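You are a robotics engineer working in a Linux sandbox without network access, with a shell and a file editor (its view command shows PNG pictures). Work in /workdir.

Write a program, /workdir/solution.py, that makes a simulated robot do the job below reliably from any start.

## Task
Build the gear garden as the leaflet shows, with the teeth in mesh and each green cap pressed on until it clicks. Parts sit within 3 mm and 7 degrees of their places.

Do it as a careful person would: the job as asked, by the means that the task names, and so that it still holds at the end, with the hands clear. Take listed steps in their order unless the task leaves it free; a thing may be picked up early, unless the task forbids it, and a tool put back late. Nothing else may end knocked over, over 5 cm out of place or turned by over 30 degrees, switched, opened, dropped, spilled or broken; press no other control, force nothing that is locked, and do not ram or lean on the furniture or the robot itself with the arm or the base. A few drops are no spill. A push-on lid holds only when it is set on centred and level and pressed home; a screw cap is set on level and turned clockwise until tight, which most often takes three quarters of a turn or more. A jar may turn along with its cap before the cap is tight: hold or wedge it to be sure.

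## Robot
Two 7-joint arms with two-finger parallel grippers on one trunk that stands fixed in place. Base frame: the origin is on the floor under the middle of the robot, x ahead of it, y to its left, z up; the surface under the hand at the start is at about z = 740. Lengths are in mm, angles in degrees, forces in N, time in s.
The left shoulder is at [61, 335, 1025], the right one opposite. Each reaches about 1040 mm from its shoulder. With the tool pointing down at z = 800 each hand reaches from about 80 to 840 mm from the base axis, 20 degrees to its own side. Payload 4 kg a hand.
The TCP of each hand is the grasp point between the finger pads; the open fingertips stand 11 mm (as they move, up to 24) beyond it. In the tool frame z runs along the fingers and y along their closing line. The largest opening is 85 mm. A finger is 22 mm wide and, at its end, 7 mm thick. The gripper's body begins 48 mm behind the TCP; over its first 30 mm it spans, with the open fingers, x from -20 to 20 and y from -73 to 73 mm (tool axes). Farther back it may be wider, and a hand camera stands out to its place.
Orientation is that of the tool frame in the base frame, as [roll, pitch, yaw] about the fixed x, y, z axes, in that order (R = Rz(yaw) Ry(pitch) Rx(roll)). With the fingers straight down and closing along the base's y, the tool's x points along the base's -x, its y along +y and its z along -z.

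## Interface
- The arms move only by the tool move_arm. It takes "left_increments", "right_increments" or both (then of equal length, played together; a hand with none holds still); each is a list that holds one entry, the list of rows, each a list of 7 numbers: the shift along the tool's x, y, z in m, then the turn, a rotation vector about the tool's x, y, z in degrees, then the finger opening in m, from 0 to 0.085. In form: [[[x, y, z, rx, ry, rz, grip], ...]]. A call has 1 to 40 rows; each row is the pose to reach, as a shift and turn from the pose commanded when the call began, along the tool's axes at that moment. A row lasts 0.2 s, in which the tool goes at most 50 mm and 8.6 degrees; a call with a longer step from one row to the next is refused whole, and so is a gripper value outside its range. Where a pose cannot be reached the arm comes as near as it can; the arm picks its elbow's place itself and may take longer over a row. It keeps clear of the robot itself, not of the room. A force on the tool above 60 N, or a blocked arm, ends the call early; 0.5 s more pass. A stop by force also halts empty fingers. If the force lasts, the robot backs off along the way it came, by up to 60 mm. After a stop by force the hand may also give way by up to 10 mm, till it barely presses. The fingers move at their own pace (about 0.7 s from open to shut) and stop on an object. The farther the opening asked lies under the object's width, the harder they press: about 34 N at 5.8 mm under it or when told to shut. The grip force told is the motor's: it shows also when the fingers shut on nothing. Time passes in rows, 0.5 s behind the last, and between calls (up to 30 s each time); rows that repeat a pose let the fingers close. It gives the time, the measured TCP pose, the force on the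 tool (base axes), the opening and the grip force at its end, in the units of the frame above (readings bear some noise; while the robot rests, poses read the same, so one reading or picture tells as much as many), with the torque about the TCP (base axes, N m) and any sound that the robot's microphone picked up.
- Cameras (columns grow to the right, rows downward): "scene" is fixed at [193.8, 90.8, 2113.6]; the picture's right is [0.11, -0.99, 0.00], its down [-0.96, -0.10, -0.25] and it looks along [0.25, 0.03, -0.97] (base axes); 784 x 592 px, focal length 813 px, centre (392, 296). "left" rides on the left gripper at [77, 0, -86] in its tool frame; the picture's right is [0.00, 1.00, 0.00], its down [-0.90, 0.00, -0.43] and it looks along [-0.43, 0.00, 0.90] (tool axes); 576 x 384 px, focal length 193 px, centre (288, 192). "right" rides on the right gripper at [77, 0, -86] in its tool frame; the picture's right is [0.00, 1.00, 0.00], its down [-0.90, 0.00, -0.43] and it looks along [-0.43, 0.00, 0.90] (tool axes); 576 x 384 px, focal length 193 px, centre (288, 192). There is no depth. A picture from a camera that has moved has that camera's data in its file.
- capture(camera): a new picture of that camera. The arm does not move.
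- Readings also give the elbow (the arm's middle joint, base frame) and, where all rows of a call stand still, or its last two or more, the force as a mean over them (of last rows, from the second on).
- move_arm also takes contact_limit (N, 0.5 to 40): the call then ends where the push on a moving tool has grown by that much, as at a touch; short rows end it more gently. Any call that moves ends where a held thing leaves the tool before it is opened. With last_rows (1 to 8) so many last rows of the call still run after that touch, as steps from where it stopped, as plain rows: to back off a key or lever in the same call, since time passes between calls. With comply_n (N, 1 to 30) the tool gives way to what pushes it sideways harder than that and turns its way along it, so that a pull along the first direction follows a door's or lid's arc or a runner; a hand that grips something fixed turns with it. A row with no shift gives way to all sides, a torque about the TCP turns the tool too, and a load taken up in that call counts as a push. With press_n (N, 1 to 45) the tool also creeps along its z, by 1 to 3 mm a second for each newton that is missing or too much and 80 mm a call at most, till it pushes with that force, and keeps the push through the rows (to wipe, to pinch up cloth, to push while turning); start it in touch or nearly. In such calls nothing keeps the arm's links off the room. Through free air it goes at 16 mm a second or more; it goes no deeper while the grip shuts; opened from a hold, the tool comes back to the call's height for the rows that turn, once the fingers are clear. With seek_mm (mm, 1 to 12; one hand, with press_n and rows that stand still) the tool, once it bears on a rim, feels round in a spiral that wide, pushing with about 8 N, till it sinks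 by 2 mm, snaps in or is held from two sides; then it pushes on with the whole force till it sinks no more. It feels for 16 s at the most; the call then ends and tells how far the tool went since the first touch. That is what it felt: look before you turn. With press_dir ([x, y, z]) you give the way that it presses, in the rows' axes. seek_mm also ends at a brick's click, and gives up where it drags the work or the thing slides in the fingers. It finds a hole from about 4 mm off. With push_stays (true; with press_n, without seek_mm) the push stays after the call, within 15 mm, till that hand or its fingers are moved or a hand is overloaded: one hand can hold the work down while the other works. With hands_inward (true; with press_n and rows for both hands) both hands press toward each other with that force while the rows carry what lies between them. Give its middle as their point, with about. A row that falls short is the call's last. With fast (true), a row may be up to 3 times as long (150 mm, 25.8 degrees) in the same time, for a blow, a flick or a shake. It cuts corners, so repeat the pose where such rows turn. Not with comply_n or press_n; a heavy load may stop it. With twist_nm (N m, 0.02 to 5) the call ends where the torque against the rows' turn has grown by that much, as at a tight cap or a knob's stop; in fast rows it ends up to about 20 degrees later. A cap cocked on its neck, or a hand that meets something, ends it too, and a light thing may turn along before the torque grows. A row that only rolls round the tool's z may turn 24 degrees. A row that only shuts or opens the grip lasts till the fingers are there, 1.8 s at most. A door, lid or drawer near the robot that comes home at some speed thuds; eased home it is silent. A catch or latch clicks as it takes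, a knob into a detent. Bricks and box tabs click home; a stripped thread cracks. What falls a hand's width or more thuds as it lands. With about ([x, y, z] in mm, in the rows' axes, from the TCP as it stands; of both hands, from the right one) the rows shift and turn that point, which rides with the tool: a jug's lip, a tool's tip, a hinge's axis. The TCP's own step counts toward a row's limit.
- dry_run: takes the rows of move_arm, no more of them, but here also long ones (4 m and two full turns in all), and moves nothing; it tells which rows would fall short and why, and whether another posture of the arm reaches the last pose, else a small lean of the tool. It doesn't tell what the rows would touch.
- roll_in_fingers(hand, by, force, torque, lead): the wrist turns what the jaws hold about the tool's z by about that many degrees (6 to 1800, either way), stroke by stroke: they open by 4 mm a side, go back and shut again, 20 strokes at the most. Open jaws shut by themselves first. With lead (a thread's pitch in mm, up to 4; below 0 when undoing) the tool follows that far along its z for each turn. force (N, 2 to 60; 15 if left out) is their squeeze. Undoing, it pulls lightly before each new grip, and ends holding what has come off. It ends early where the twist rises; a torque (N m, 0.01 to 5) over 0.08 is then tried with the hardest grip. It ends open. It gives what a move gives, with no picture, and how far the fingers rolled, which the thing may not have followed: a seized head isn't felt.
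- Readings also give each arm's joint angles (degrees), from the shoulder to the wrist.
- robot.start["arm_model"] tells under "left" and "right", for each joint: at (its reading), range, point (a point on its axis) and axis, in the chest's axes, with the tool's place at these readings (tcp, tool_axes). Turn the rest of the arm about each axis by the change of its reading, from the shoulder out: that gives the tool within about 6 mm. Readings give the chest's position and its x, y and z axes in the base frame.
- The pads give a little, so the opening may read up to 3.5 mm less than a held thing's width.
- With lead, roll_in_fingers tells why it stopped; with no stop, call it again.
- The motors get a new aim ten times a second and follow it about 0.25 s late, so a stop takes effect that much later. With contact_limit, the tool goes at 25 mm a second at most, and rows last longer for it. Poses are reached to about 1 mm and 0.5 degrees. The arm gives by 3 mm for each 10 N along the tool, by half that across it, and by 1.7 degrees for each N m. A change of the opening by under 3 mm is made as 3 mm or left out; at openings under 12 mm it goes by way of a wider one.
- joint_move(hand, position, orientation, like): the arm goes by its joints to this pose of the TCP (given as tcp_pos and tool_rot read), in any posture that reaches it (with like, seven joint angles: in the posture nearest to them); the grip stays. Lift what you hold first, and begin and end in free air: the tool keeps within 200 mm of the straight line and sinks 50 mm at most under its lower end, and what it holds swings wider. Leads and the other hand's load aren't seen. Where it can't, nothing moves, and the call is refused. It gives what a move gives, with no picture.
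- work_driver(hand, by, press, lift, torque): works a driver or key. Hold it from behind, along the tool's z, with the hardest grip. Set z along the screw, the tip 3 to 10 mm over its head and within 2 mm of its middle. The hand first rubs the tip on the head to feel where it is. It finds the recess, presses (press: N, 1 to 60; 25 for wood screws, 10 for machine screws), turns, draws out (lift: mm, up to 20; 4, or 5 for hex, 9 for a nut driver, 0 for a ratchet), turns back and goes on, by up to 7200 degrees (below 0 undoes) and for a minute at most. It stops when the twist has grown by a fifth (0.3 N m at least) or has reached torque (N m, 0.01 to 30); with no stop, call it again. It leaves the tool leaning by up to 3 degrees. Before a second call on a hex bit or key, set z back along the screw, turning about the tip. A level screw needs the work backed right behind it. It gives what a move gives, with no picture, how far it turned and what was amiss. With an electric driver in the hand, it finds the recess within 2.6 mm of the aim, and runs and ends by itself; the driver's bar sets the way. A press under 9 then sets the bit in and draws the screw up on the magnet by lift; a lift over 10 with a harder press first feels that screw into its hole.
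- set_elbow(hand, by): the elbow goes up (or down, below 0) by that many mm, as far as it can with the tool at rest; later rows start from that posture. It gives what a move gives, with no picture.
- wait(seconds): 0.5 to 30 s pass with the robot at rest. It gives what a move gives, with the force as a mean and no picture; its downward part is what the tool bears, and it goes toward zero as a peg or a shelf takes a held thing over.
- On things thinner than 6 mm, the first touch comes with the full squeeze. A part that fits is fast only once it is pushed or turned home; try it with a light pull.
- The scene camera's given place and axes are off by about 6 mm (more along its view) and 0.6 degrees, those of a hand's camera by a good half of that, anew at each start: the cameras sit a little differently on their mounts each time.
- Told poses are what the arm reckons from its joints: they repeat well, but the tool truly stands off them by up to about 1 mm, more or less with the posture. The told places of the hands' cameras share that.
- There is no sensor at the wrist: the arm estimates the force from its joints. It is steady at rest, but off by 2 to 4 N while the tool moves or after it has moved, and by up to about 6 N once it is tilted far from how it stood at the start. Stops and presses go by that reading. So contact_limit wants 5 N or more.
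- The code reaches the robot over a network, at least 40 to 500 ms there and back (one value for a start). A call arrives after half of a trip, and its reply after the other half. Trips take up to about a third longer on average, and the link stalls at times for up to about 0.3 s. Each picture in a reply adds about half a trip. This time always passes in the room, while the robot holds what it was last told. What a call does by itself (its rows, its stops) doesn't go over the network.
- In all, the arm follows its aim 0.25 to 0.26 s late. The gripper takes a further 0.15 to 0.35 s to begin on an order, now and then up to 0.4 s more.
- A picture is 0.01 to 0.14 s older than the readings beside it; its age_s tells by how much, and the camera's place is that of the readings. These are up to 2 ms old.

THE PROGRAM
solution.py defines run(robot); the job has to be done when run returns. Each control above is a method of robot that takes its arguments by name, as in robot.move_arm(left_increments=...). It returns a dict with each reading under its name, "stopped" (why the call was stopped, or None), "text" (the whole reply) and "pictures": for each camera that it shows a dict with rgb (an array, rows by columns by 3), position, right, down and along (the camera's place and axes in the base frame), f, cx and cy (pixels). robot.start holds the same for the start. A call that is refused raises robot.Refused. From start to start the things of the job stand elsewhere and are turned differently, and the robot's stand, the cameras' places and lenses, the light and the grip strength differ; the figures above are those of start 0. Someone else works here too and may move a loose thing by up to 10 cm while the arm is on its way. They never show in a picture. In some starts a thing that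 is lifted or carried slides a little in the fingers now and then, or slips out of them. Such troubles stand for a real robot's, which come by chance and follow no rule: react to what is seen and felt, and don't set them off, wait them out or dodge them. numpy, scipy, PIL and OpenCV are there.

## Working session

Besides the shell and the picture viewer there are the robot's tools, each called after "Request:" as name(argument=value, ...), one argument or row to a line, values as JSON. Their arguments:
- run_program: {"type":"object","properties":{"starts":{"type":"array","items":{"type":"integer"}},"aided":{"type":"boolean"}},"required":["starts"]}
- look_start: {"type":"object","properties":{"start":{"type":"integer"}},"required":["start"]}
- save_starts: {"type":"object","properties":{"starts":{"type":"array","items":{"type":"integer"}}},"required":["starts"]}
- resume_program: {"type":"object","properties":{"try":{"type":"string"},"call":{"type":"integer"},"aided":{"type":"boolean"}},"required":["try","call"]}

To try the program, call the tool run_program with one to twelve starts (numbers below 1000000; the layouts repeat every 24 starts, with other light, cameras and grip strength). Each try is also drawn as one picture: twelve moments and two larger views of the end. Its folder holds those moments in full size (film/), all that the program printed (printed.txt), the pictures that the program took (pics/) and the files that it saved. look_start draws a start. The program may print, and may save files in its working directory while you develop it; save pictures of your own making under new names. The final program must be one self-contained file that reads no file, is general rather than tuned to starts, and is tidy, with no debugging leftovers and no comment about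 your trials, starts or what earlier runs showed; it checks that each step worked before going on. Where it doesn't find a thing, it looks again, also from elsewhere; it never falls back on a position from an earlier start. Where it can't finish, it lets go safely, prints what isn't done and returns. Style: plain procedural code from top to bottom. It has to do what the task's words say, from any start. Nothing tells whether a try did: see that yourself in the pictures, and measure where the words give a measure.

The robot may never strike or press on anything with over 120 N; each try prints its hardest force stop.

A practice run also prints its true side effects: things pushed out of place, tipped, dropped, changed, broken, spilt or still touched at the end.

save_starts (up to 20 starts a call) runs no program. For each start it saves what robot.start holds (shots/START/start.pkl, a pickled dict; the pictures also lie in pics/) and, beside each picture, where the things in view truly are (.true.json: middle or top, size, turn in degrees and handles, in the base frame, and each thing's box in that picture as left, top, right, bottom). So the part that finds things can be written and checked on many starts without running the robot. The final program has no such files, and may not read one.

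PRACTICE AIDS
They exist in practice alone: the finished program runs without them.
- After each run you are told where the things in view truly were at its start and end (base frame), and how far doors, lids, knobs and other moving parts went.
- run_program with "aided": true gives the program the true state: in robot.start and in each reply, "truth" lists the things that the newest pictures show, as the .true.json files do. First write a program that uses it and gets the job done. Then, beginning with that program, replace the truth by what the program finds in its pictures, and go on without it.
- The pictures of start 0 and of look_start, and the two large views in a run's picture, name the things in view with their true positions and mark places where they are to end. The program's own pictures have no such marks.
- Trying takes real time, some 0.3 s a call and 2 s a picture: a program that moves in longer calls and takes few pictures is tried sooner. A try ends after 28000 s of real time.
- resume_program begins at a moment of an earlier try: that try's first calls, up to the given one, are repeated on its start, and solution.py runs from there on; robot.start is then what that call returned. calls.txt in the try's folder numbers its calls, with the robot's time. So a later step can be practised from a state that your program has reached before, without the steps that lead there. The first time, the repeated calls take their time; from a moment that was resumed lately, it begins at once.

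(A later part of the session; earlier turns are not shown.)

```bash
cd /workdir && cat src/j_work.py dev/trace.py
```

```text
# ---------------------------------------------------------------- handling the parts

def shun(hand, pose):
    state[hand]["shunned"].append(pose)


def next_plan(kind):
    """A plan for one of the loose parts of this kind; those that do not stand go first, while there is room."""
    loose = [part for part in state["parts"] if part["kind"] == kind and part["hole"] is None]
    loose.sort(key=lambda part: (tilt_of(part["pose"]) < 30, middle_of(part)[1]))
    for nudging in (False, True):
        for part in loose:
            plan = plan_for(part, nudging)
            if plan:
                return plan
    raise Trouble("no %s was found that can be taken" % NAMES[kind])


def can_carry_out(plan):
    """Tries the whole plan in thought, and shuns the pose that the arm could not reach."""
    hand, poses, start = plan["hand"], [], state[plan["hand"]]["aim"]
    for stage in (plan["pick"], plan["place"]):
        above = raised(aloft(hand, stage["pose"]), 15)
        ways = (poses + way + [stage["pose"]] * 2 for way in ways_between(hand, start, above))
        poses, start = next((way for way in ways if can_follow(hand, way)), None), above
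        if poses is None:
            shun(hand, stage["pose"])
            return False
    return True


def checked_plan(kind):
    """Plans, looks at the part closely with the hand that is to take it, and plans again till both agree."""
    plan = next_plan(kind)
    for looks in range(6):
        part, hand, axes = plan["part"], plan["hand"], plan["pick"]["pose"][1]
        review(part, look(hand, middle_of(part), axes))
        if any(map(missing, BUILDING_ORDER)) and state["lost_at"]:
            take_stock()
            plan = next_plan(kind)
            continue
        for _ in range(4):
            plan = is_known(part) and plan_for(part, plan["nudging"]) or next_plan(kind)
            turned = np.linalg.norm(turn_vector(plan["pick"]["pose"][1] @ axes.T))
            if plan["part"] is not part or plan["hand"] != hand or (turned > 50 and not looks):
                break
            if can_carry_out(plan):
                return plan
    raise Trouble("no way was found to move the %s" % NAMES[kind])


def is_holding(hand):
    load = state[hand]["load"]
    asked = HOLD[load["part"]["kind"]][1]
    return max(load["width"] - 3.5, asked + 0.05) < gap_of(hand) < load["width"] + 2.5


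def pick_up(plan):
    part, hand, pose = plan["part"], plan["hand"], plan["pick"]["pose"]
    kind = part["kind"]
    travel(hand, pose, grip=plan["pick"]["opening"])
    if lower(hand, raised(pose, 22), 5.0) < 3:
        heights = height_map(without=[part])
        seen, support = fit_pose(kind, part["pose"], [take_view(hand)], heights, (2.5, 1.5), (3, 3, 0.2, 1, 1, 3))
        if support < 0.6 * ENOUGH[kind] or np.linalg.norm(seen[0] - part["pose"][0]) > 2.5:
            raise Trouble("the %s is not where it was" % NAMES[kind])
    if lower(hand, pose) > 1.8:
        shun(hand, pose)
        raise Trouble("the %s hand touched something on its way to the %s" % (hand, NAMES[kind]))
    set_grip(hand, HOLD[kind][1])
    grasp = compose(invert(squared_up(kind, part["pose"])), measured(hand))
    off_middle = (middle_of(part) - measured(hand)[0]) @ pose[1][:, 1]
    state[hand]["load"] = dict(part=part, grasp=(grasp[0] + off_middle * grasp[1][:, 1], grasp[1]), width=plan["width"],
                               taken=dict(plan["pick"], pose=measured(hand)))
    if not is_holding(hand):
        state[hand]["load"] = None
        set_grip(hand, plan["pick"]["opening"])
        shun(hand, pose)
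        raise Trouble("the %s hand did not get hold of the %s" % (hand, NAMES[kind]))
    if kind == "daisy":
        state["blocks"].append((middle_of(part)[:2] + 12 * np.array([[1, 1], [1, -1], [-1, -1], [-1, 1]]), part["pose"][0][2] + 15))
    rise(hand)


def check_load(hand, view):
    """Sees how the part lies in the fingers now."""
    load = state[hand]["load"]
    kind = load["part"]["kind"]
    if not is_holding(hand):
        raise Trouble("the %s hand has lost its load" % hand)
    pose = compose(view["tool"], invert(load["grasp"]))
    pose, support = fit_pose(kind, pose, [view], None, leeway=(1.5, 0.3, 1.5, 0.5, 4, 4), frame=view["tool"][1])
    if support > ENOUGH[kind]:
        load["grasp"] = compose(invert(pose), view["tool"])


def seat_offset(hand, kind, hole, view):
    """How far the seat lies off its reckoned place, as the arm sees it in its present posture."""
    board = state[hand]["board"]
    if kind == "axle":
        place = hole_places(board)[hole]
        pixel = find_hole(view, place, -board[1][:, 0], 4)
        return None if pixel is None else on_plane(view, pixel, place[2]) - place
    pose = compose(board, seat_pose("axle", hole))
    heights = height_map(without=seated("axle") + [state[hand]["load"]["part"]])
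    seen, support = fit_pose("axle", pose, [view], heights, leeway=(2, 2, 0.01, 0.01, 0.01, 0.01))
    return seen[0] - pose[0] if support > ENOUGH["axle"] else None


def let_go(hand, opening):
    load = state[hand]["load"]
    load["part"]["pose"] = compose(measured(hand), invert(load["grasp"]))
    state[hand]["load"] = None
    set_grip(hand, opening)
    rise(hand)


def line_up(hand, goal, room):
    """Looks at the load and at its seat, and gives the place to which the hand has to come down."""
    load = state[hand]["load"]
    kind = load["part"]["kind"]
    place = best_place(hand, kind, goal, load["grasp"], load["width"], room)
    if place:
        target = compose(state[hand]["board"], goal["poses"][place["target"]])[0]
        options = viewpoints(hand, target + UP * LEAST_MISS[kind], place["pose"][1]) if goal["holes"] else []
        pose = min(options, key=lambda option: angle_between(option[1], UP) + np.linalg.norm(option[0][0] - target) / 8,
                   default=[place["pose"]])[0]
        view = view_from(hand, pose)
        check_load(hand, view)
        hole = goal["holes"] and goal["holes"][place["target"]]
        goal = dict(goal, poses=[goal["poses"][place["target"]]])
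        place = best_place(hand, kind, goal, load["grasp"], load["width"], room)
    if not place:
        raise Trouble("there is no way to set the %s down" % NAMES[kind])
    offset = seat_offset(hand, kind, hole, view) if options else None
    return dict(place, hole=hole, pose=place["pose"] if offset is None else (place["pose"][0] + offset, place["pose"][1]))


def work_in(hand, pose):
    """Lowers the load onto its seat, with light touches here and there if it misses; tells whether it went on."""
    load = state[hand]["load"]
    kind, foot = load["part"]["kind"], compose(pose, invert(load["grasp"]))[0]
    side, shifts, turns = camera_side(pose[1]), list(SHIFTS), list(TOOTH_TURNS)
    short, shift, spin = lower(hand, pose), np.zeros(3), np.eye(3)
    while short > max(3.3, LEAST_MISS[kind] - 5) and is_holding(hand):
        on_teeth = kind in GEAR_ON_HOLE and short < 17
        if not (turns if on_teeth else shifts):
            return False
        if on_teeth:
            spin = turn(UP * turns.pop(0) * 360 / TEETH[kind])
        else:
            shift = turn(UP * side) @ [*shifts.pop(0), 0]
        goal, clear = (foot + shift + spin @ (pose[0] - foot), spin @ pose[1]), max(short, LEAST_MISS[kind]) + 3
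        short = lower(hand, goal, 2.0, [raised(state[hand]["aim"], clear - short), raised(goal, clear)])
    return is_holding(hand)


def put_down(hand, goal):
    """Sets the load at the goal and lets go; gives the hole that it went to, if any."""
    kind = state[hand]["load"]["part"]["kind"]
    room = room_without([state[hand]["load"]["part"]])
    for _ in range(2):
        place = line_up(hand, goal, room)
        travel(hand, place["pose"])
        if work_in(hand, raised(place["pose"], 0.3)) if goal["holes"] else lower(hand, raised(place["pose"], -0.7)) < 8:
            if state["reply"]["stopped"]:
                send(hand, [raised(state[hand]["aim"], 1.0)] * 2, False)
            let_go(hand, place["opening"])
            return place["hole"]
    raise Trouble("the %s would not go on its place" % NAMES[kind])


def is_on_seat(part, hand, hole):
    seat = compose(state[hand]["board"], seat_pose(part["kind"], hole))
    off = middle_of(part) - centre_of(part["kind"], seat)
    return np.linalg.norm(off[:2]) < 2.8 and -4 < off[2] < 2.8 and tilt_of(part["pose"]) < 7


def bring(kind):
    """Moves one part of this kind to its seat, or a stage nearer to it, and looks at the outcome."""
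    plan = checked_plan(kind)
    part, hand, goal = plan["part"], plan["hand"], plan["goal"]
    pick_up(plan)
    state["heard"] = ""
    hole = put_down(hand, goal)
    if hole is None:
        return
    part["clicked"] = state["heard"].rfind("snap") > state["heard"].rfind("pop")
    views = look(hand, middle_of(part), state[hand]["aim"][1])
    review(part, views)
    placed = [other for other in state["parts"] if other["kind"] == kind and other["hole"] is None
              and is_on_seat(other, hand, hole)]
    if not placed:
        raise Trouble("the %s is not on its seat" % NAMES[kind])
    placed[0]["hole"] = hole
    if kind in PROFILE:
        placed[0]["pose"] = compose(state["board"], seat_pose(kind, hole))
    for gear in (gear for name in GEAR_ON_HOLE for gear in seated(name) if kind in GEAR_ON_HOLE and name != kind):
        refit(gear, views)


def recover():
    """Frees the busy hand: a load goes back to where it was taken from, a lost one is looked for."""
    hand = state["busy"]
    load = state[hand]["load"]
    if load and is_holding(hand):
        travel(hand, load["taken"]["pose"])
        lower(hand, load["taken"]["pose"])
        shun(hand, load["taken"]["pose"])
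        let_go(hand, load["taken"]["opening"])
    elif load:
        load["part"]["pose"] = compose(measured(hand), invert(load["grasp"]))
        forget(load["part"])
        state[hand]["load"] = None
    rise(hand)
    if state["lost_at"]:
        take_stock()


def press_cap(cap):
    """Presses a cap down with the shut fingertips, harder and harder till it clicks."""
    top, room = UP * (HEIGHT["cap"] + tip_depth(0)), room_without([cap] + seated("axle"))
    goal = dict(poses=[seat_pose("cap", cap["hole"])], turns=spins(np.arange(0, 360, 10)))
    options = [(hand, best_place(hand, "cap", goal, (top, TOOL_DOWN), 0.0, room)) for hand in HANDS]
    hand, place = next((option for option in options if option[1]), (None, None))
    if not place:
        raise Trouble("a cap cannot be reached from above")
    travel(hand, place["pose"], grip=0.0)
    lower(hand, raised(place["pose"], -2), 1.5)
    state["heard"] = ""
    for force in PRESSING_FORCES:
        send(hand, [state[hand]["aim"]] * 5, False, press_n=force)
        if "snap" in state["heard"]:
            cap["clicked"] = True
            break
    rise(hand)
    if not cap["clicked"]:
        raise Trouble("a cap has not clicked")


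# ---------------------------------------------------------------- the job

def keep_trying(is_done, work, tries):
    for _ in range(tries):
        if is_done():
            break
        try:
            work()
        except (Trouble, state["robot"].Refused) as trouble:
            print("Trying again:", trouble)
            try:
                recover()
            except (Trouble, state["robot"].Refused) as trouble:
                print("Could not recover at once:", trouble)
    return is_done()


def build():
    for step, kind in enumerate(BUILDING_ORDER):
        count = BUILDING_ORDER[:step + 1].count(kind)
        if not keep_trying(lambda: len(seated(kind)) >= count, lambda: bring(kind), 9):
            return
    for cap in sorted(seated("cap"), key=lambda cap: -cap["hole"]):
        keep_trying(lambda: cap["clicked"], lambda: press_cap(cap), 2)


def report():
    undone = ["%s (%d not in place)" % (NAMES[kind], BUILDING_ORDER.count(kind) - len(seated(kind)))
              for kind in dict.fromkeys(BUILDING_ORDER) if len(seated(kind)) < BUILDING_ORDER.count(kind)]
    undone += ["cap on hole %d (no click heard)" % (cap["hole"] + 1) for cap in seated("cap") if not cap["clicked"]]
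    print("Not done: " + ", ".join(undone) if undone else "The gear garden is built.")


def run(robot):
    begin(robot)
    try:
        get_bearings()
        build()
        park(state["busy"])
    except (Trouble, robot.Refused) as trouble:
        print("Giving up:", trouble)
    report()


# ======== development trace
import pickle, time, traceback, os
np.set_printoptions(precision=1, suppress=True, linewidth=250)
_L = []; _T = {}; _views = []; _t0 = [0]
def log(*a):
    if not _L: _L.append(open('log.txt', 'w'))
    print('%5.0f %4.0f' % (state['reply'].get('time', 0), time.time() - _t0[0]), *a, file=_L[0], flush=True)
def _kind(t): return {'wooden axle': 'axle', 'axle cap': 'cap', 'daisy disc': 'daisy'}.get(t['name'], t['name'].split()[0])
def _err(kind, pose):
    c = centre_of(kind, pose); T = [t for t in _T.get('t', []) if _kind(t) == kind]
    txt = '%s %s t%.0f h%.0f' % (kind, c, tilt_of(pose), heading(pose[1][:, 0 if kind in TEETH else 2]))
    if T:
        t = min(T, key=lambda t: np.linalg.norm(np.array(t['centre']) - c)); e = c - t['centre'] + [0, 0, 9 * (kind == 'red')]
        if np.linalg.norm(e) < 15:
            txt += ' err %s t%d' % (e, t['tilt']) + (' yaw %.1f' % wrap(heading(pose[1][:, 0]) - t['yaw'], 360 / TEETH[kind]) if kind in TEETH else '')
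    return txt
def _tool(p): return '%s lean %.0f%s side %.0f' % (p[0], angle_between(p[1][:, 2], -UP), '^' if p[1][2, 0] > 0 else 'v', camera_side(p[1]))
def _wrap(name, after):
    f = globals()[name]
    def g(*a, **k):
        try: r = f(*a, **k)
        except Trouble as e:
            if not hasattr(e, 'seen'): e.seen = 1; log('TROUBLE in', name, e)
            raise
        after(r, *a, **k); return r
    globals()[name] = g
def take_view(hand):
    c = state['robot'].capture(camera=hand); _T['t'] = c.get('truth') or []
    v = make_view(hand, c['pictures'][hand], measured(hand), gap_of(hand)); l = state[hand]['load']
    import sys
    _views.append(dict(hand=hand, pic=dict(rgb=cv2.imencode('.png', v['rgb'])[1], f=v['f'], cx=288., cy=192.), tool=v['tool'], gap=v['gap'], time=state['reply']['time'],
                       by=sys._getframe(1).f_code.co_name, truth=_T['t'], load=l and dict(kind=l['part']['kind'], grasp=l['grasp'], width=l['width']),
                       parts=[dict(p) for p in state['parts']]))
    return v
def _sent(r, hand, poses, free, **o):
    h = [l for l in r['text'].split('\n') if 'heard' in l or 'since' in l]
    if (r['stopped'] and 'as much as was asked' not in r['stopped']) or h or 'press_n' in o:
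        log('   send', hand, {k: v for k, v in o.items() if k != 'press_dir'}, measured(hand)[0], 'F', force_on(hand), 'gap', gap_of(hand), (r['stopped'] or '')[:110], h)
_wrap('send', _sent)
_wrap('lower', lambda r, hand, pose, *a: (abs(r) > 1 or np.abs(measured(hand)[0] - pose[0]).max() > 1 or state[hand]['load']) and log('   lower short %.1f' % r, 'xy', (measured(hand)[0] - pose[0])[:2], 'F', force_on(hand)))
_wrap('set_grip', lambda r, hand, gap: r[hand + '_gripper_force'] > .4 and log('   grip', round(gap, 1), '->', gap_of(hand), r[hand + '_gripper_force']))
_wrap('can_follow', lambda r, hand, poses: r or log('   cannot follow', hand, _tool(poses[-1])))
_wrap('calibrate', lambda r, hand, *a: log('calibrate', hand, r and (r[0], heading(r[1][:, 0])), state[hand]['mount']))
_wrap('find_blocks', lambda r, *a: log('blocks', [(b[0].min(0).round().tolist(), b[0].max(0).round().tolist(), round(b[1])) for b in state['blocks'][:-2]]))
_seen = set()
def _found(r, views):
    for p in state['parts']:
        if id(p) not in _seen: _seen.add(id(p)); _T.setdefault('keep', []).append(p); log('  found %.2f' % p['support'], _err(p['kind'], p['pose']))
    log('find_parts', len(views), 'views, to #%d' % len(_views), 'missing', {k: missing(k) for k in BUILDING_ORDER if missing(k)})
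_wrap('find_parts', _found)
_wrap('refit', lambda r, part, views: (not r or part is _T.get('main') or part['hole'] is not None) and log('   refit #%d' % len(_views), r, '%.2f' % part['support'], _err(part['kind'], part['pose'])))
_review = review
def review(part, views): _T['main'] = part; _review(part, views)
_wrap('checked_plan', lambda p, kind: log('PLAN', kind, p['hand'], 'cost %.1f' % p['cost'], 'pick', _tool(p['pick']['pose']), 'open', round(p['pick']['opening'], 1), '| place', _tool(p['place']['pose']), p['goal']['holes'] and p['goal']['holes'][p['place']['target']], 'nudge' * p['nudging']))
_check = check_load
def check_load(hand, view):
    l = state[hand]['load']; k = l['part']['kind']; a = compose(view['tool'], invert(l['grasp'])); _check(hand, view); b = compose(view['tool'], invert(l['grasp'])); R = view['tool'][1]
    _views[-1]['by'] = 'check_load'
    log('   in hand #%d' % len(_views), gap_of(hand), _err(k, a), '| moved', (centre_of(k, b) - centre_of(k, a)) @ R, turn_vector(b[1] @ a[1].T) @ R)
_wrap('seat_offset', lambda r, hand, kind, hole, view: log('   seat', hole, 'offset', r))
for _n in ('pick_up', 'put_down', 'bring', 'travel', 'recover', 'press_cap', 'move'): _wrap(_n, lambda *a, **k: None)
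_run = run
def run(robot):
    _t0[0] = time.time()
    try: _run(robot)
    except Exception: print(traceback.format_exc()[-1500:]); log(traceback.format_exc())
    log('end')
    pickle.dump(dict(views=_views, start={k: v for k, v in robot.start.items() if k != 'pictures'}, blocks=state['blocks'],
                     arms={h: dict(mount=state[h]['mount'], board=state[h].get('board')) for h in HANDS}), open('trace.pkl', 'wb'))
```

```bash
cd /workdir && cat src/c_camera.py src/d_board.py src/e_shapes.py
```

```text
# ---------------------------------------------------------------- cameras

def place_camera(view, mount):
    position, axes = view["tool"]
    view["at"] = position + axes @ (CAMERA_AT + mount[:3])
    view["axes"] = axes @ CAMERA_AXES @ turn(mount[3:])
    return view


def make_view(hand, picture, tool, gap):
    view = dict(hand=hand, rgb=np.asarray(picture["rgb"], np.uint8), f=float(picture["f"]), tool=tool, gap=gap,
                centre=np.array([picture["cx"] - 0.5, picture["cy"] - 0.5]))
    return place_camera(view, state[hand]["mount"])


def take_view(hand):
    picture = state["robot"].capture(camera=hand)["pictures"][hand]
    return make_view(hand, picture, measured(hand), gap_of(hand))


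def project(view, points):
    q = (points - view["at"]) @ view["axes"]
    return q[..., :2] / np.maximum(q[..., 2:], 1.0) * view["f"] + view["centre"]


def on_plane(view, pixels, z):
    """Where the rays through these pixels meet the level z."""
    flat = (np.asarray(pixels, float) - view["centre"]) / view["f"]
    rays = np.concatenate([flat, np.ones(flat.shape[:-1] + (1,))], -1) @ view["axes"].T
    return view["at"] + rays * ((z - view["at"][2]) / np.minimum(rays[..., 2:], -1e-3))


def sample(image, pixels):
    """The image at any array of pixel positions."""
    flat = np.asarray(pixels, np.float32).reshape(-1, 2)
    count = len(flat)
    flat = np.concatenate([flat, np.zeros((-count % 512, 2), np.float32)]).reshape(-1, 512, 2)
    values = cv2.remap(image, flat, None, cv2.INTER_LINEAR, borderMode=cv2.BORDER_REPLICATE)
    return values.reshape((-1,) + image.shape[2:])[:count].reshape(pixels.shape[:-1] + image.shape[2:])


def in_sight(view, points):
    """Which points are inside the picture and not hidden by the hand's own fingers."""
    pixels = project(view, points)
    inside = np.all((pixels > 3) & (pixels < np.array(view["rgb"].shape[1::-1]) - 4), -1)
    position, axes = view["tool"]
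    eye = (view["at"] - position) @ axes
    ray = (points - view["at"]) @ axes
    tip, half = tip_depth(view["gap"]), view["gap"] / 2
    with np.errstate(divide="ignore", invalid="ignore"):
        share = (14 - eye[0]) / ray[..., 0]
        between = abs(eye[1] + share * ray[..., 1]) < min(half - 0.6, 12)
        hidden = (share > 0) & (share < 1) & (eye[2] + share * ray[..., 2] < np.where(between, -42, tip - 37))
        for side in (-1, 1):
            near = (np.array([-12, side * (half - 0.6), tip - 40]) - eye) / ray
            far = (np.array([12.5, side * (half + 9), tip + 1.2]) - eye) / ray
            enter = np.minimum(near, far).max(-1)
            hidden |= (enter < np.maximum(near, far).min(-1)) & (enter > 0) & (enter < 1)
    return inside & ~hidden & ((points - view["at"]) @ view["axes"][:, 2] > 20)


def smooth(view):
    if "smooth" not in view:
        view["smooth"] = cv2.GaussianBlur(view["rgb"].astype(np.float32), (0, 0), 0.6)
    return view["smooth"]


def grid_points(low, high, z, pitch):
    x, y = np.meshgrid(np.arange(low[0], high[0], pitch), np.arange(low[1], high[1], pitch), indexing="ij")
    return np.stack([x, y, np.full(x.shape, float(z))], -1)


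def camera_pose(target, side, lean, height, ahead=0.0):
    """The tool pose that has the camera that high over a target, which lies `ahead` towards the fingers."""
    axes = tool_axes(side, lean)
    return np.asarray(target, float) + height * UP + ahead * level(side) - axes @ CAMERA_AT, axes


# ---------------------------------------------------------------- board and calibration

def board_outlines(view, z):
    """Poses that the board may have, judged by the strip of grass along its long side."""
    points = grid_points((250, -450), (950, 750), z, 2.0)
    r, g, b = np.moveaxis(sample(smooth(view), project(view, points)) + 1, -1, 0)
    for greenness in (1.2, 1.1, 1.35):
        grass = in_sight(view, points) & (g > greenness * np.maximum(r, b))
        labels, count = ndimage.label(cv2.morphologyEx(grass.astype(np.uint8), cv2.MORPH_OPEN, np.ones((5, 5))))
        for label in range(1, count + 1):
            middle, size, angle = cv2.minAreaRect(points[labels == label][:, :2].astype(np.float32))
            if abs(max(size) - GRASS_LENGTH) < 20 and min(size) < 50:
                for extra in (0, 180):
                    axes = turn(UP * (angle + extra + (0 if size[0] < size[1] else 90)))
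                    yield np.array([*middle, z]) + (BOARD_SIZE[0] / 2 - 4 - min(size) / 2) * axes[:, 0], axes


def board_from_holes(numbers, places):
    """The level pose of the board that puts these holes at these places."""
    model, places = HOLES[numbers], np.asarray(places)
    a, b = model - model.mean(0), places[:, :2] - places[:, :2].mean(0)
    axes = turn(UP * heading([np.sum(a * b), np.sum(a[:, 0] * b[:, 1] - a[:, 1] * b[:, 0])]))
    return places.mean(0) - axes @ [*model.mean(0), 0], axes


def find_board(view, z):
    for board in board_outlines(view, z):
        found = holes_in(view, board, 12)
        if len(found) >= 4:
            return board_from_holes(list(found), on_plane(view, list(found.values()), z))
    return None


def holes_in(view, board, search):
    pixels = [find_hole(view, place, -board[1][:, 0], search) for place in hole_places(board)]
    return {number: pixel for number, pixel in enumerate(pixels) if pixel is not None}


def hole_places(board):
    return board[0] + np.c_[HOLES, np.zeros(len(HOLES))] @ board[1].T


def find_hole(view, place, stem, search):
    """The pixel of a hole's middle near the given place, or None. Its stem leaves it along `stem`."""
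    blue = smooth(view)[..., 2].copy()
    grain = np.linalg.norm(place - view["at"]) / view["f"]
    spokes = np.array([level(a) for a in heading(stem) + np.linspace(45, 315, 25)])
    radii = np.arange(1.0, HOLE_RADIUS + 1.5 + 2.2 * grain, 0.1)
    shifts = grid_points((-search, -search), (search + 0.1, search + 0.1), 0, 1.0).reshape(-1, 1, 3)
    inner = sample(blue, project(view, place + shifts + 2 * spokes[::2])).max(1)
    outer = sample(blue, project(view, place + shifts + radii[-5] * spokes[::2])).min(1)
    middle = place + shifts[np.argmax((outer - inner) / (outer + 20)), 0]
    basis = np.c_[spokes[:, :2], np.ones(len(spokes))]
    for _ in range(3):
        profile = sample(blue, project(view, middle + spokes[:, None] * radii[:, None]))
        dark, light = profile[:, :5].mean(1), profile[:, -8:].mean(1)
        if np.min(light - dark) < 15:
            return None
        radius = radii[0] + 0.1 * np.clip((light[:, None] - profile) / (light - dark)[:, None], -0.2, 1.2).sum(1)
        circle = np.linalg.lstsq(basis, radius, rcond=None)[0]
        middle = middle + [circle[0], circle[1], 0]
    is_round = np.std(radius - basis @ circle) < 0.1 + 0.2 * grain and abs(circle[2] - HOLE_RADIUS) < 0.4 + 0.5 * grain
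    return project(view, middle) if is_round and in_sight(view, middle + 8 * spokes).all() else None


def pad_edges(views, mount):
    """Points on the open fingers' outline, where the pictures show them and the direction across each edge."""
    edges = np.concatenate([PAD_EDGES, PAD_EDGES * [1, -1, 1]])
    along = np.repeat(edges[:, 1] - edges[:, 0], 6, 0)
    points = np.repeat(edges[:, 0], 6, 0) + along * np.tile(np.linspace(0, 1, 6), 6)[:, None]
    camera = place_camera(dict(views[0], tool=(np.zeros(3), np.eye(3))), mount)
    backdrop = np.percentile([view["rgb"].mean(-1) for view in views], 75, axis=0).astype(np.float32)
    pixels = project(camera, points)
    across = unit(project(camera, points + unit(along)) - pixels)[:, ::-1] * [-1, 1]
    steps = np.arange(-4, 4.01, 0.1)
    profile = sample(cv2.GaussianBlur(backdrop, (0, 0), 0.6), pixels[:, None] + across[:, None] * steps[:, None])
    slope = np.abs(ndimage.gaussian_filter1d(profile, 4, order=1, axis=1))
    return camera, points, pixels + across * steps[slope.argmax(1)][:, None], across


def calibrate(hand, views, board):
    """Finds how the hand's camera sits on its mount, and the board as this arm sees it."""
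    mount = np.zeros(6)
    for search, with_pads in ((12, False), (4, False), (3, True)):
        sights = [(view, holes_in(place_camera(view, mount), board, search)) for view in views]
        sights = [(view, list(found), np.array(list(found.values()))) for view, found in sights if found]
        if len(sights) < 5:
            return None
        camera, points, pixels, across = pad_edges(views, mount)

        def misfit(x):
            holes = hole_places((x[6:9], turn(UP * x[9])))
            errors = [(project(place_camera(view, x[:6]), holes[numbers]) - seen).ravel()
                      for view, numbers, seen in sights]
            pads = np.sum((project(place_camera(camera, x[:6]), points) - pixels) * across, 1)
            return np.concatenate(errors + [with_pads * 1.5 * pads, x[:6] / [30, 30, 30, 4, 4, 4]])

        fit = least_squares(misfit, np.r_[mount, board[0], heading(board[1][:, 0])], loss="cauchy", f_scale=0.6)
        mount, board = fit.x[:6], (fit.x[6:9], turn(UP * fit.x[9]))
    if np.median(np.abs(fit.fun)) > 0.6:
        return None
    state[hand].update(mount=mount, board=board)
    for view in views:
        place_camera(view, mount)
    return board


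# ---------------------------------------------------------------- shapes

def circle(radius, z, pitch):
    angles = np.linspace(0, 2 * np.pi, max(6, int(2 * np.pi * radius / pitch)), endpoint=False)
    return np.c_[radius * np.cos(angles), radius * np.sin(angles), np.full(len(angles), float(z))]


def spread(corners, pitch):
    """Evenly spaced points along a line through the corners, with the line's direction at each."""
    steps = np.diff(corners, axis=0)
    run = np.r_[0, np.cumsum(np.linalg.norm(steps, axis=1))]
    count = max(1, round(run[-1] / pitch))
    at = (np.arange(count) + 0.5) * run[-1] / count
    index = np.searchsorted(run, at) - 1
    return corners[index] + unit(steps)[index] * (at - run[index])[:, None], unit(steps)[index]


@cache
def rim_corners(kind):
    """The closed, anticlockwise outline of a gear's or the daisy's top face."""
    count = TEETH[kind]
    if kind == "daisy":
        angles = np.radians(np.linspace(-74, 74, 9))
        tooth = np.c_[PETAL_AT + PETAL_RADIUS * np.cos(angles), PETAL_RADIUS * np.sin(angles), np.full(9, HEIGHT[kind])]
    else:
        radius, half = MODULE * count / 2 + TOOTH_FLANK[:, 0], TOOTH_FLANK[:, 1]
        flank = np.c_[np.sqrt(radius ** 2 - half ** 2), half, np.full(len(half), GEAR_BODY)]
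        root = (radius[0] + 0.3) * level(180 / count) + GEAR_BODY * UP
        tooth = np.concatenate([flank * [1, -1, 1], flank[::-1], [root]])
    corners = np.concatenate([tooth @ turn(UP * 360 * i / count).T for i in range(count)])
    return np.concatenate([corners, corners[:1]])


@cache
def flat_edges(kind):
    """Points along the painted faces' edges, with the direction of each edge; the paint lies to its left."""
    bore = circle(BORE_RADIUS, HEIGHT[kind], 2.0)
    points, along = spread(rim_corners(kind), 2.4)
    return np.concatenate([points, bore]), np.concatenate([along, unit(np.cross(bore, UP))])


@cache
def turned_edges(kind):
    """The places where a turned part can show an outline: along its sides and round its rims."""
    profile = PROFILE[kind]
    steps = np.diff(profile, axis=0)
    normals = unit(steps[:, ::-1] * [1, -1])
    sides, rims = [], []
    for i in range(len(steps)):
        if steps[i, 1] > 1.2:
            sides += [(*point, *normals[i]) for point in spread(profile[i:i + 2], 2.0)[0]]
        if i and steps[i - 1, 0] * steps[i, 1] > steps[i - 1, 1] * steps[i, 0]:
            for point in circle(*profile[i], 1.6):
                outward = unit(point * [1, 1, 0])
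                rims.append([point, np.cross(UP, outward)] + [outward * n[0] + UP * n[1] for n in normals[i - 1:i + 1]])
    return np.array(sides), np.array(rims)


def inside_part(kind, points):
    radius, z = np.hypot(points[..., 0], points[..., 1]), points[..., 2]
    if kind in PROFILE:
        profile = PROFILE[kind]
        return radius < np.interp(z, profile[:, 1] + 1e-4 * np.arange(len(profile)), profile[:, 0]) - 0.05
    inside = (radius < HUB_RADIUS + 0.8) & (z > GEAR_BODY) & (z < HEIGHT[kind])
    if kind == "red":
        inside |= (np.hypot(points[..., 0] - KNOB_AT, points[..., 1]) < KNOB_RADIUS + 0.8) & (z < KNOB_TOP)
    return inside


def outline(kind, pose, eye):
    """Points on a part's outline as seen from the eye, with the outward direction across the outline."""
    eye = (eye - pose[0]) @ pose[1]
    if kind in PROFILE:
        sides, rims = turned_edges(kind)
        facing = np.sum(rims[:, 2:] * (eye - rims[:, :1]), -1)
        rims = rims[facing[:, 0] * facing[:, 1] < 0]
        across = unit(np.cross(rims[:, 1], eye - rims[:, 0]))
        across *= np.sign(np.sum(across * (rims[:, 2] + rims[:, 3]), 1))[:, None]
        cosine = (sides[:, 0] + sides[:, 3] / sides[:, 2] * (sides[:, 1] - eye[2])) / (np.hypot(*eye[:2]) + 1e-6)
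        sides, angle = np.tile(sides[abs(cosine) < 1], (2, 1)), np.arccos(cosine[abs(cosine) < 1])
        angle = np.arctan2(eye[1], eye[0]) + np.r_[angle, -angle]
        outward = np.c_[np.cos(angle), np.sin(angle), 0 * angle]
        points = np.concatenate([rims[:, 0], outward * sides[:, :1] + UP * sides[:, 1:2]])
        across = np.concatenate([across, outward * sides[:, 2:3] + UP * sides[:, 3:]])
        reach = np.arange(-45.0, 46.0, 2.0) * (kind == "axle")
    else:
        points, along = flat_edges(kind)
        across = unit(np.cross(along, eye - points))
        reach = np.arange(1.0, 38.0, 3.0)
    rays = (points + 0.6 * across)[:, None] + unit(eye - points)[:, None] * reach[:, None]
    shown = ~inside_part(kind, rays).any(1)
    return pose[0] + points[shown] @ pose[1].T, across[shown] @ pose[1].T


@cache
def surface(kind):
    """Points all over a part."""
    if kind in PROFILE:
        return np.concatenate([circle(r, z, 0.9) for r, z in spread(PROFILE[kind], 0.9)[0]])
    rim = spread(rim_corners(kind), 0.9)[0]
    points = [rim * [share, share, 1] for share in np.arange(1.0, 0.3, -0.03)] + [rim * [1, 1, 0], rim * [1, 1, 0.5]]
    points += [circle(r, HEIGHT[kind], 0.9) for r in np.arange(HUB_RADIUS, BORE_RADIUS, -0.8)]
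    points += [circle(HUB_RADIUS, z, 0.9) for z in np.arange(GEAR_BODY, HEIGHT[kind], 2.0)]
    if kind == "red":
        points += [circle(r, z, 0.9) + [KNOB_AT, 0, 0] for r in (1, 2.2, 3.4, KNOB_RADIUS)
                   for z in np.arange(KNOB_TOP, GEAR_BODY, -2.0)]
    return np.concatenate(points)


def centre_of(kind, pose):
    return pose[0] + pose[1][:, 2] * HEIGHT[kind] / 2


def pose_about(kind, centre, axes):
    return centre - axes[:, 2] * HEIGHT[kind] / 2, axes


def tilt_of(pose):
    return angle_between(pose[1][:, 2], UP)


# ---------------------------------------------------------------- what stands on the table

def map_cells(points):
    cells = np.rint(points[..., :2] - MAP_CORNER).astype(int)
    return np.clip(cells[..., 0], 0, MAP_SIZE[0] - 1), np.clip(cells[..., 1], 0, MAP_SIZE[1] - 1)


def height_map(without=(), with_parts=True):
    """The height of everything that is known, at a pitch of 1 mm."""
    heights = np.full(MAP_SIZE, state["table"], np.float32)
    for corners, top in sorted(state["blocks"], key=lambda block: block[1]):
        cv2.fillConvexPoly(heights, np.rint(corners[:, 1::-1] - MAP_CORNER[::-1]).astype(np.int32), float(top))
    for part in state["parts"] if with_parts else ():
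        if not any(part is other for other in without):
            points = part["pose"][0] + surface(part["kind"]) @ part["pose"][1].T
            np.maximum.at(heights, map_cells(points), points[:, 2].astype(np.float32))
    return heights


def in_the_open(points, eye, heights):
    """Which points have nothing that is known between them and the eye."""
    rays = points[:, None] + unit(eye - points)[:, None] * np.arange(1.5, 80.0, 2.5)[:, None]
    return np.all(rays[..., 2] > heights[map_cells(rays)] - 1.5, 1)
```

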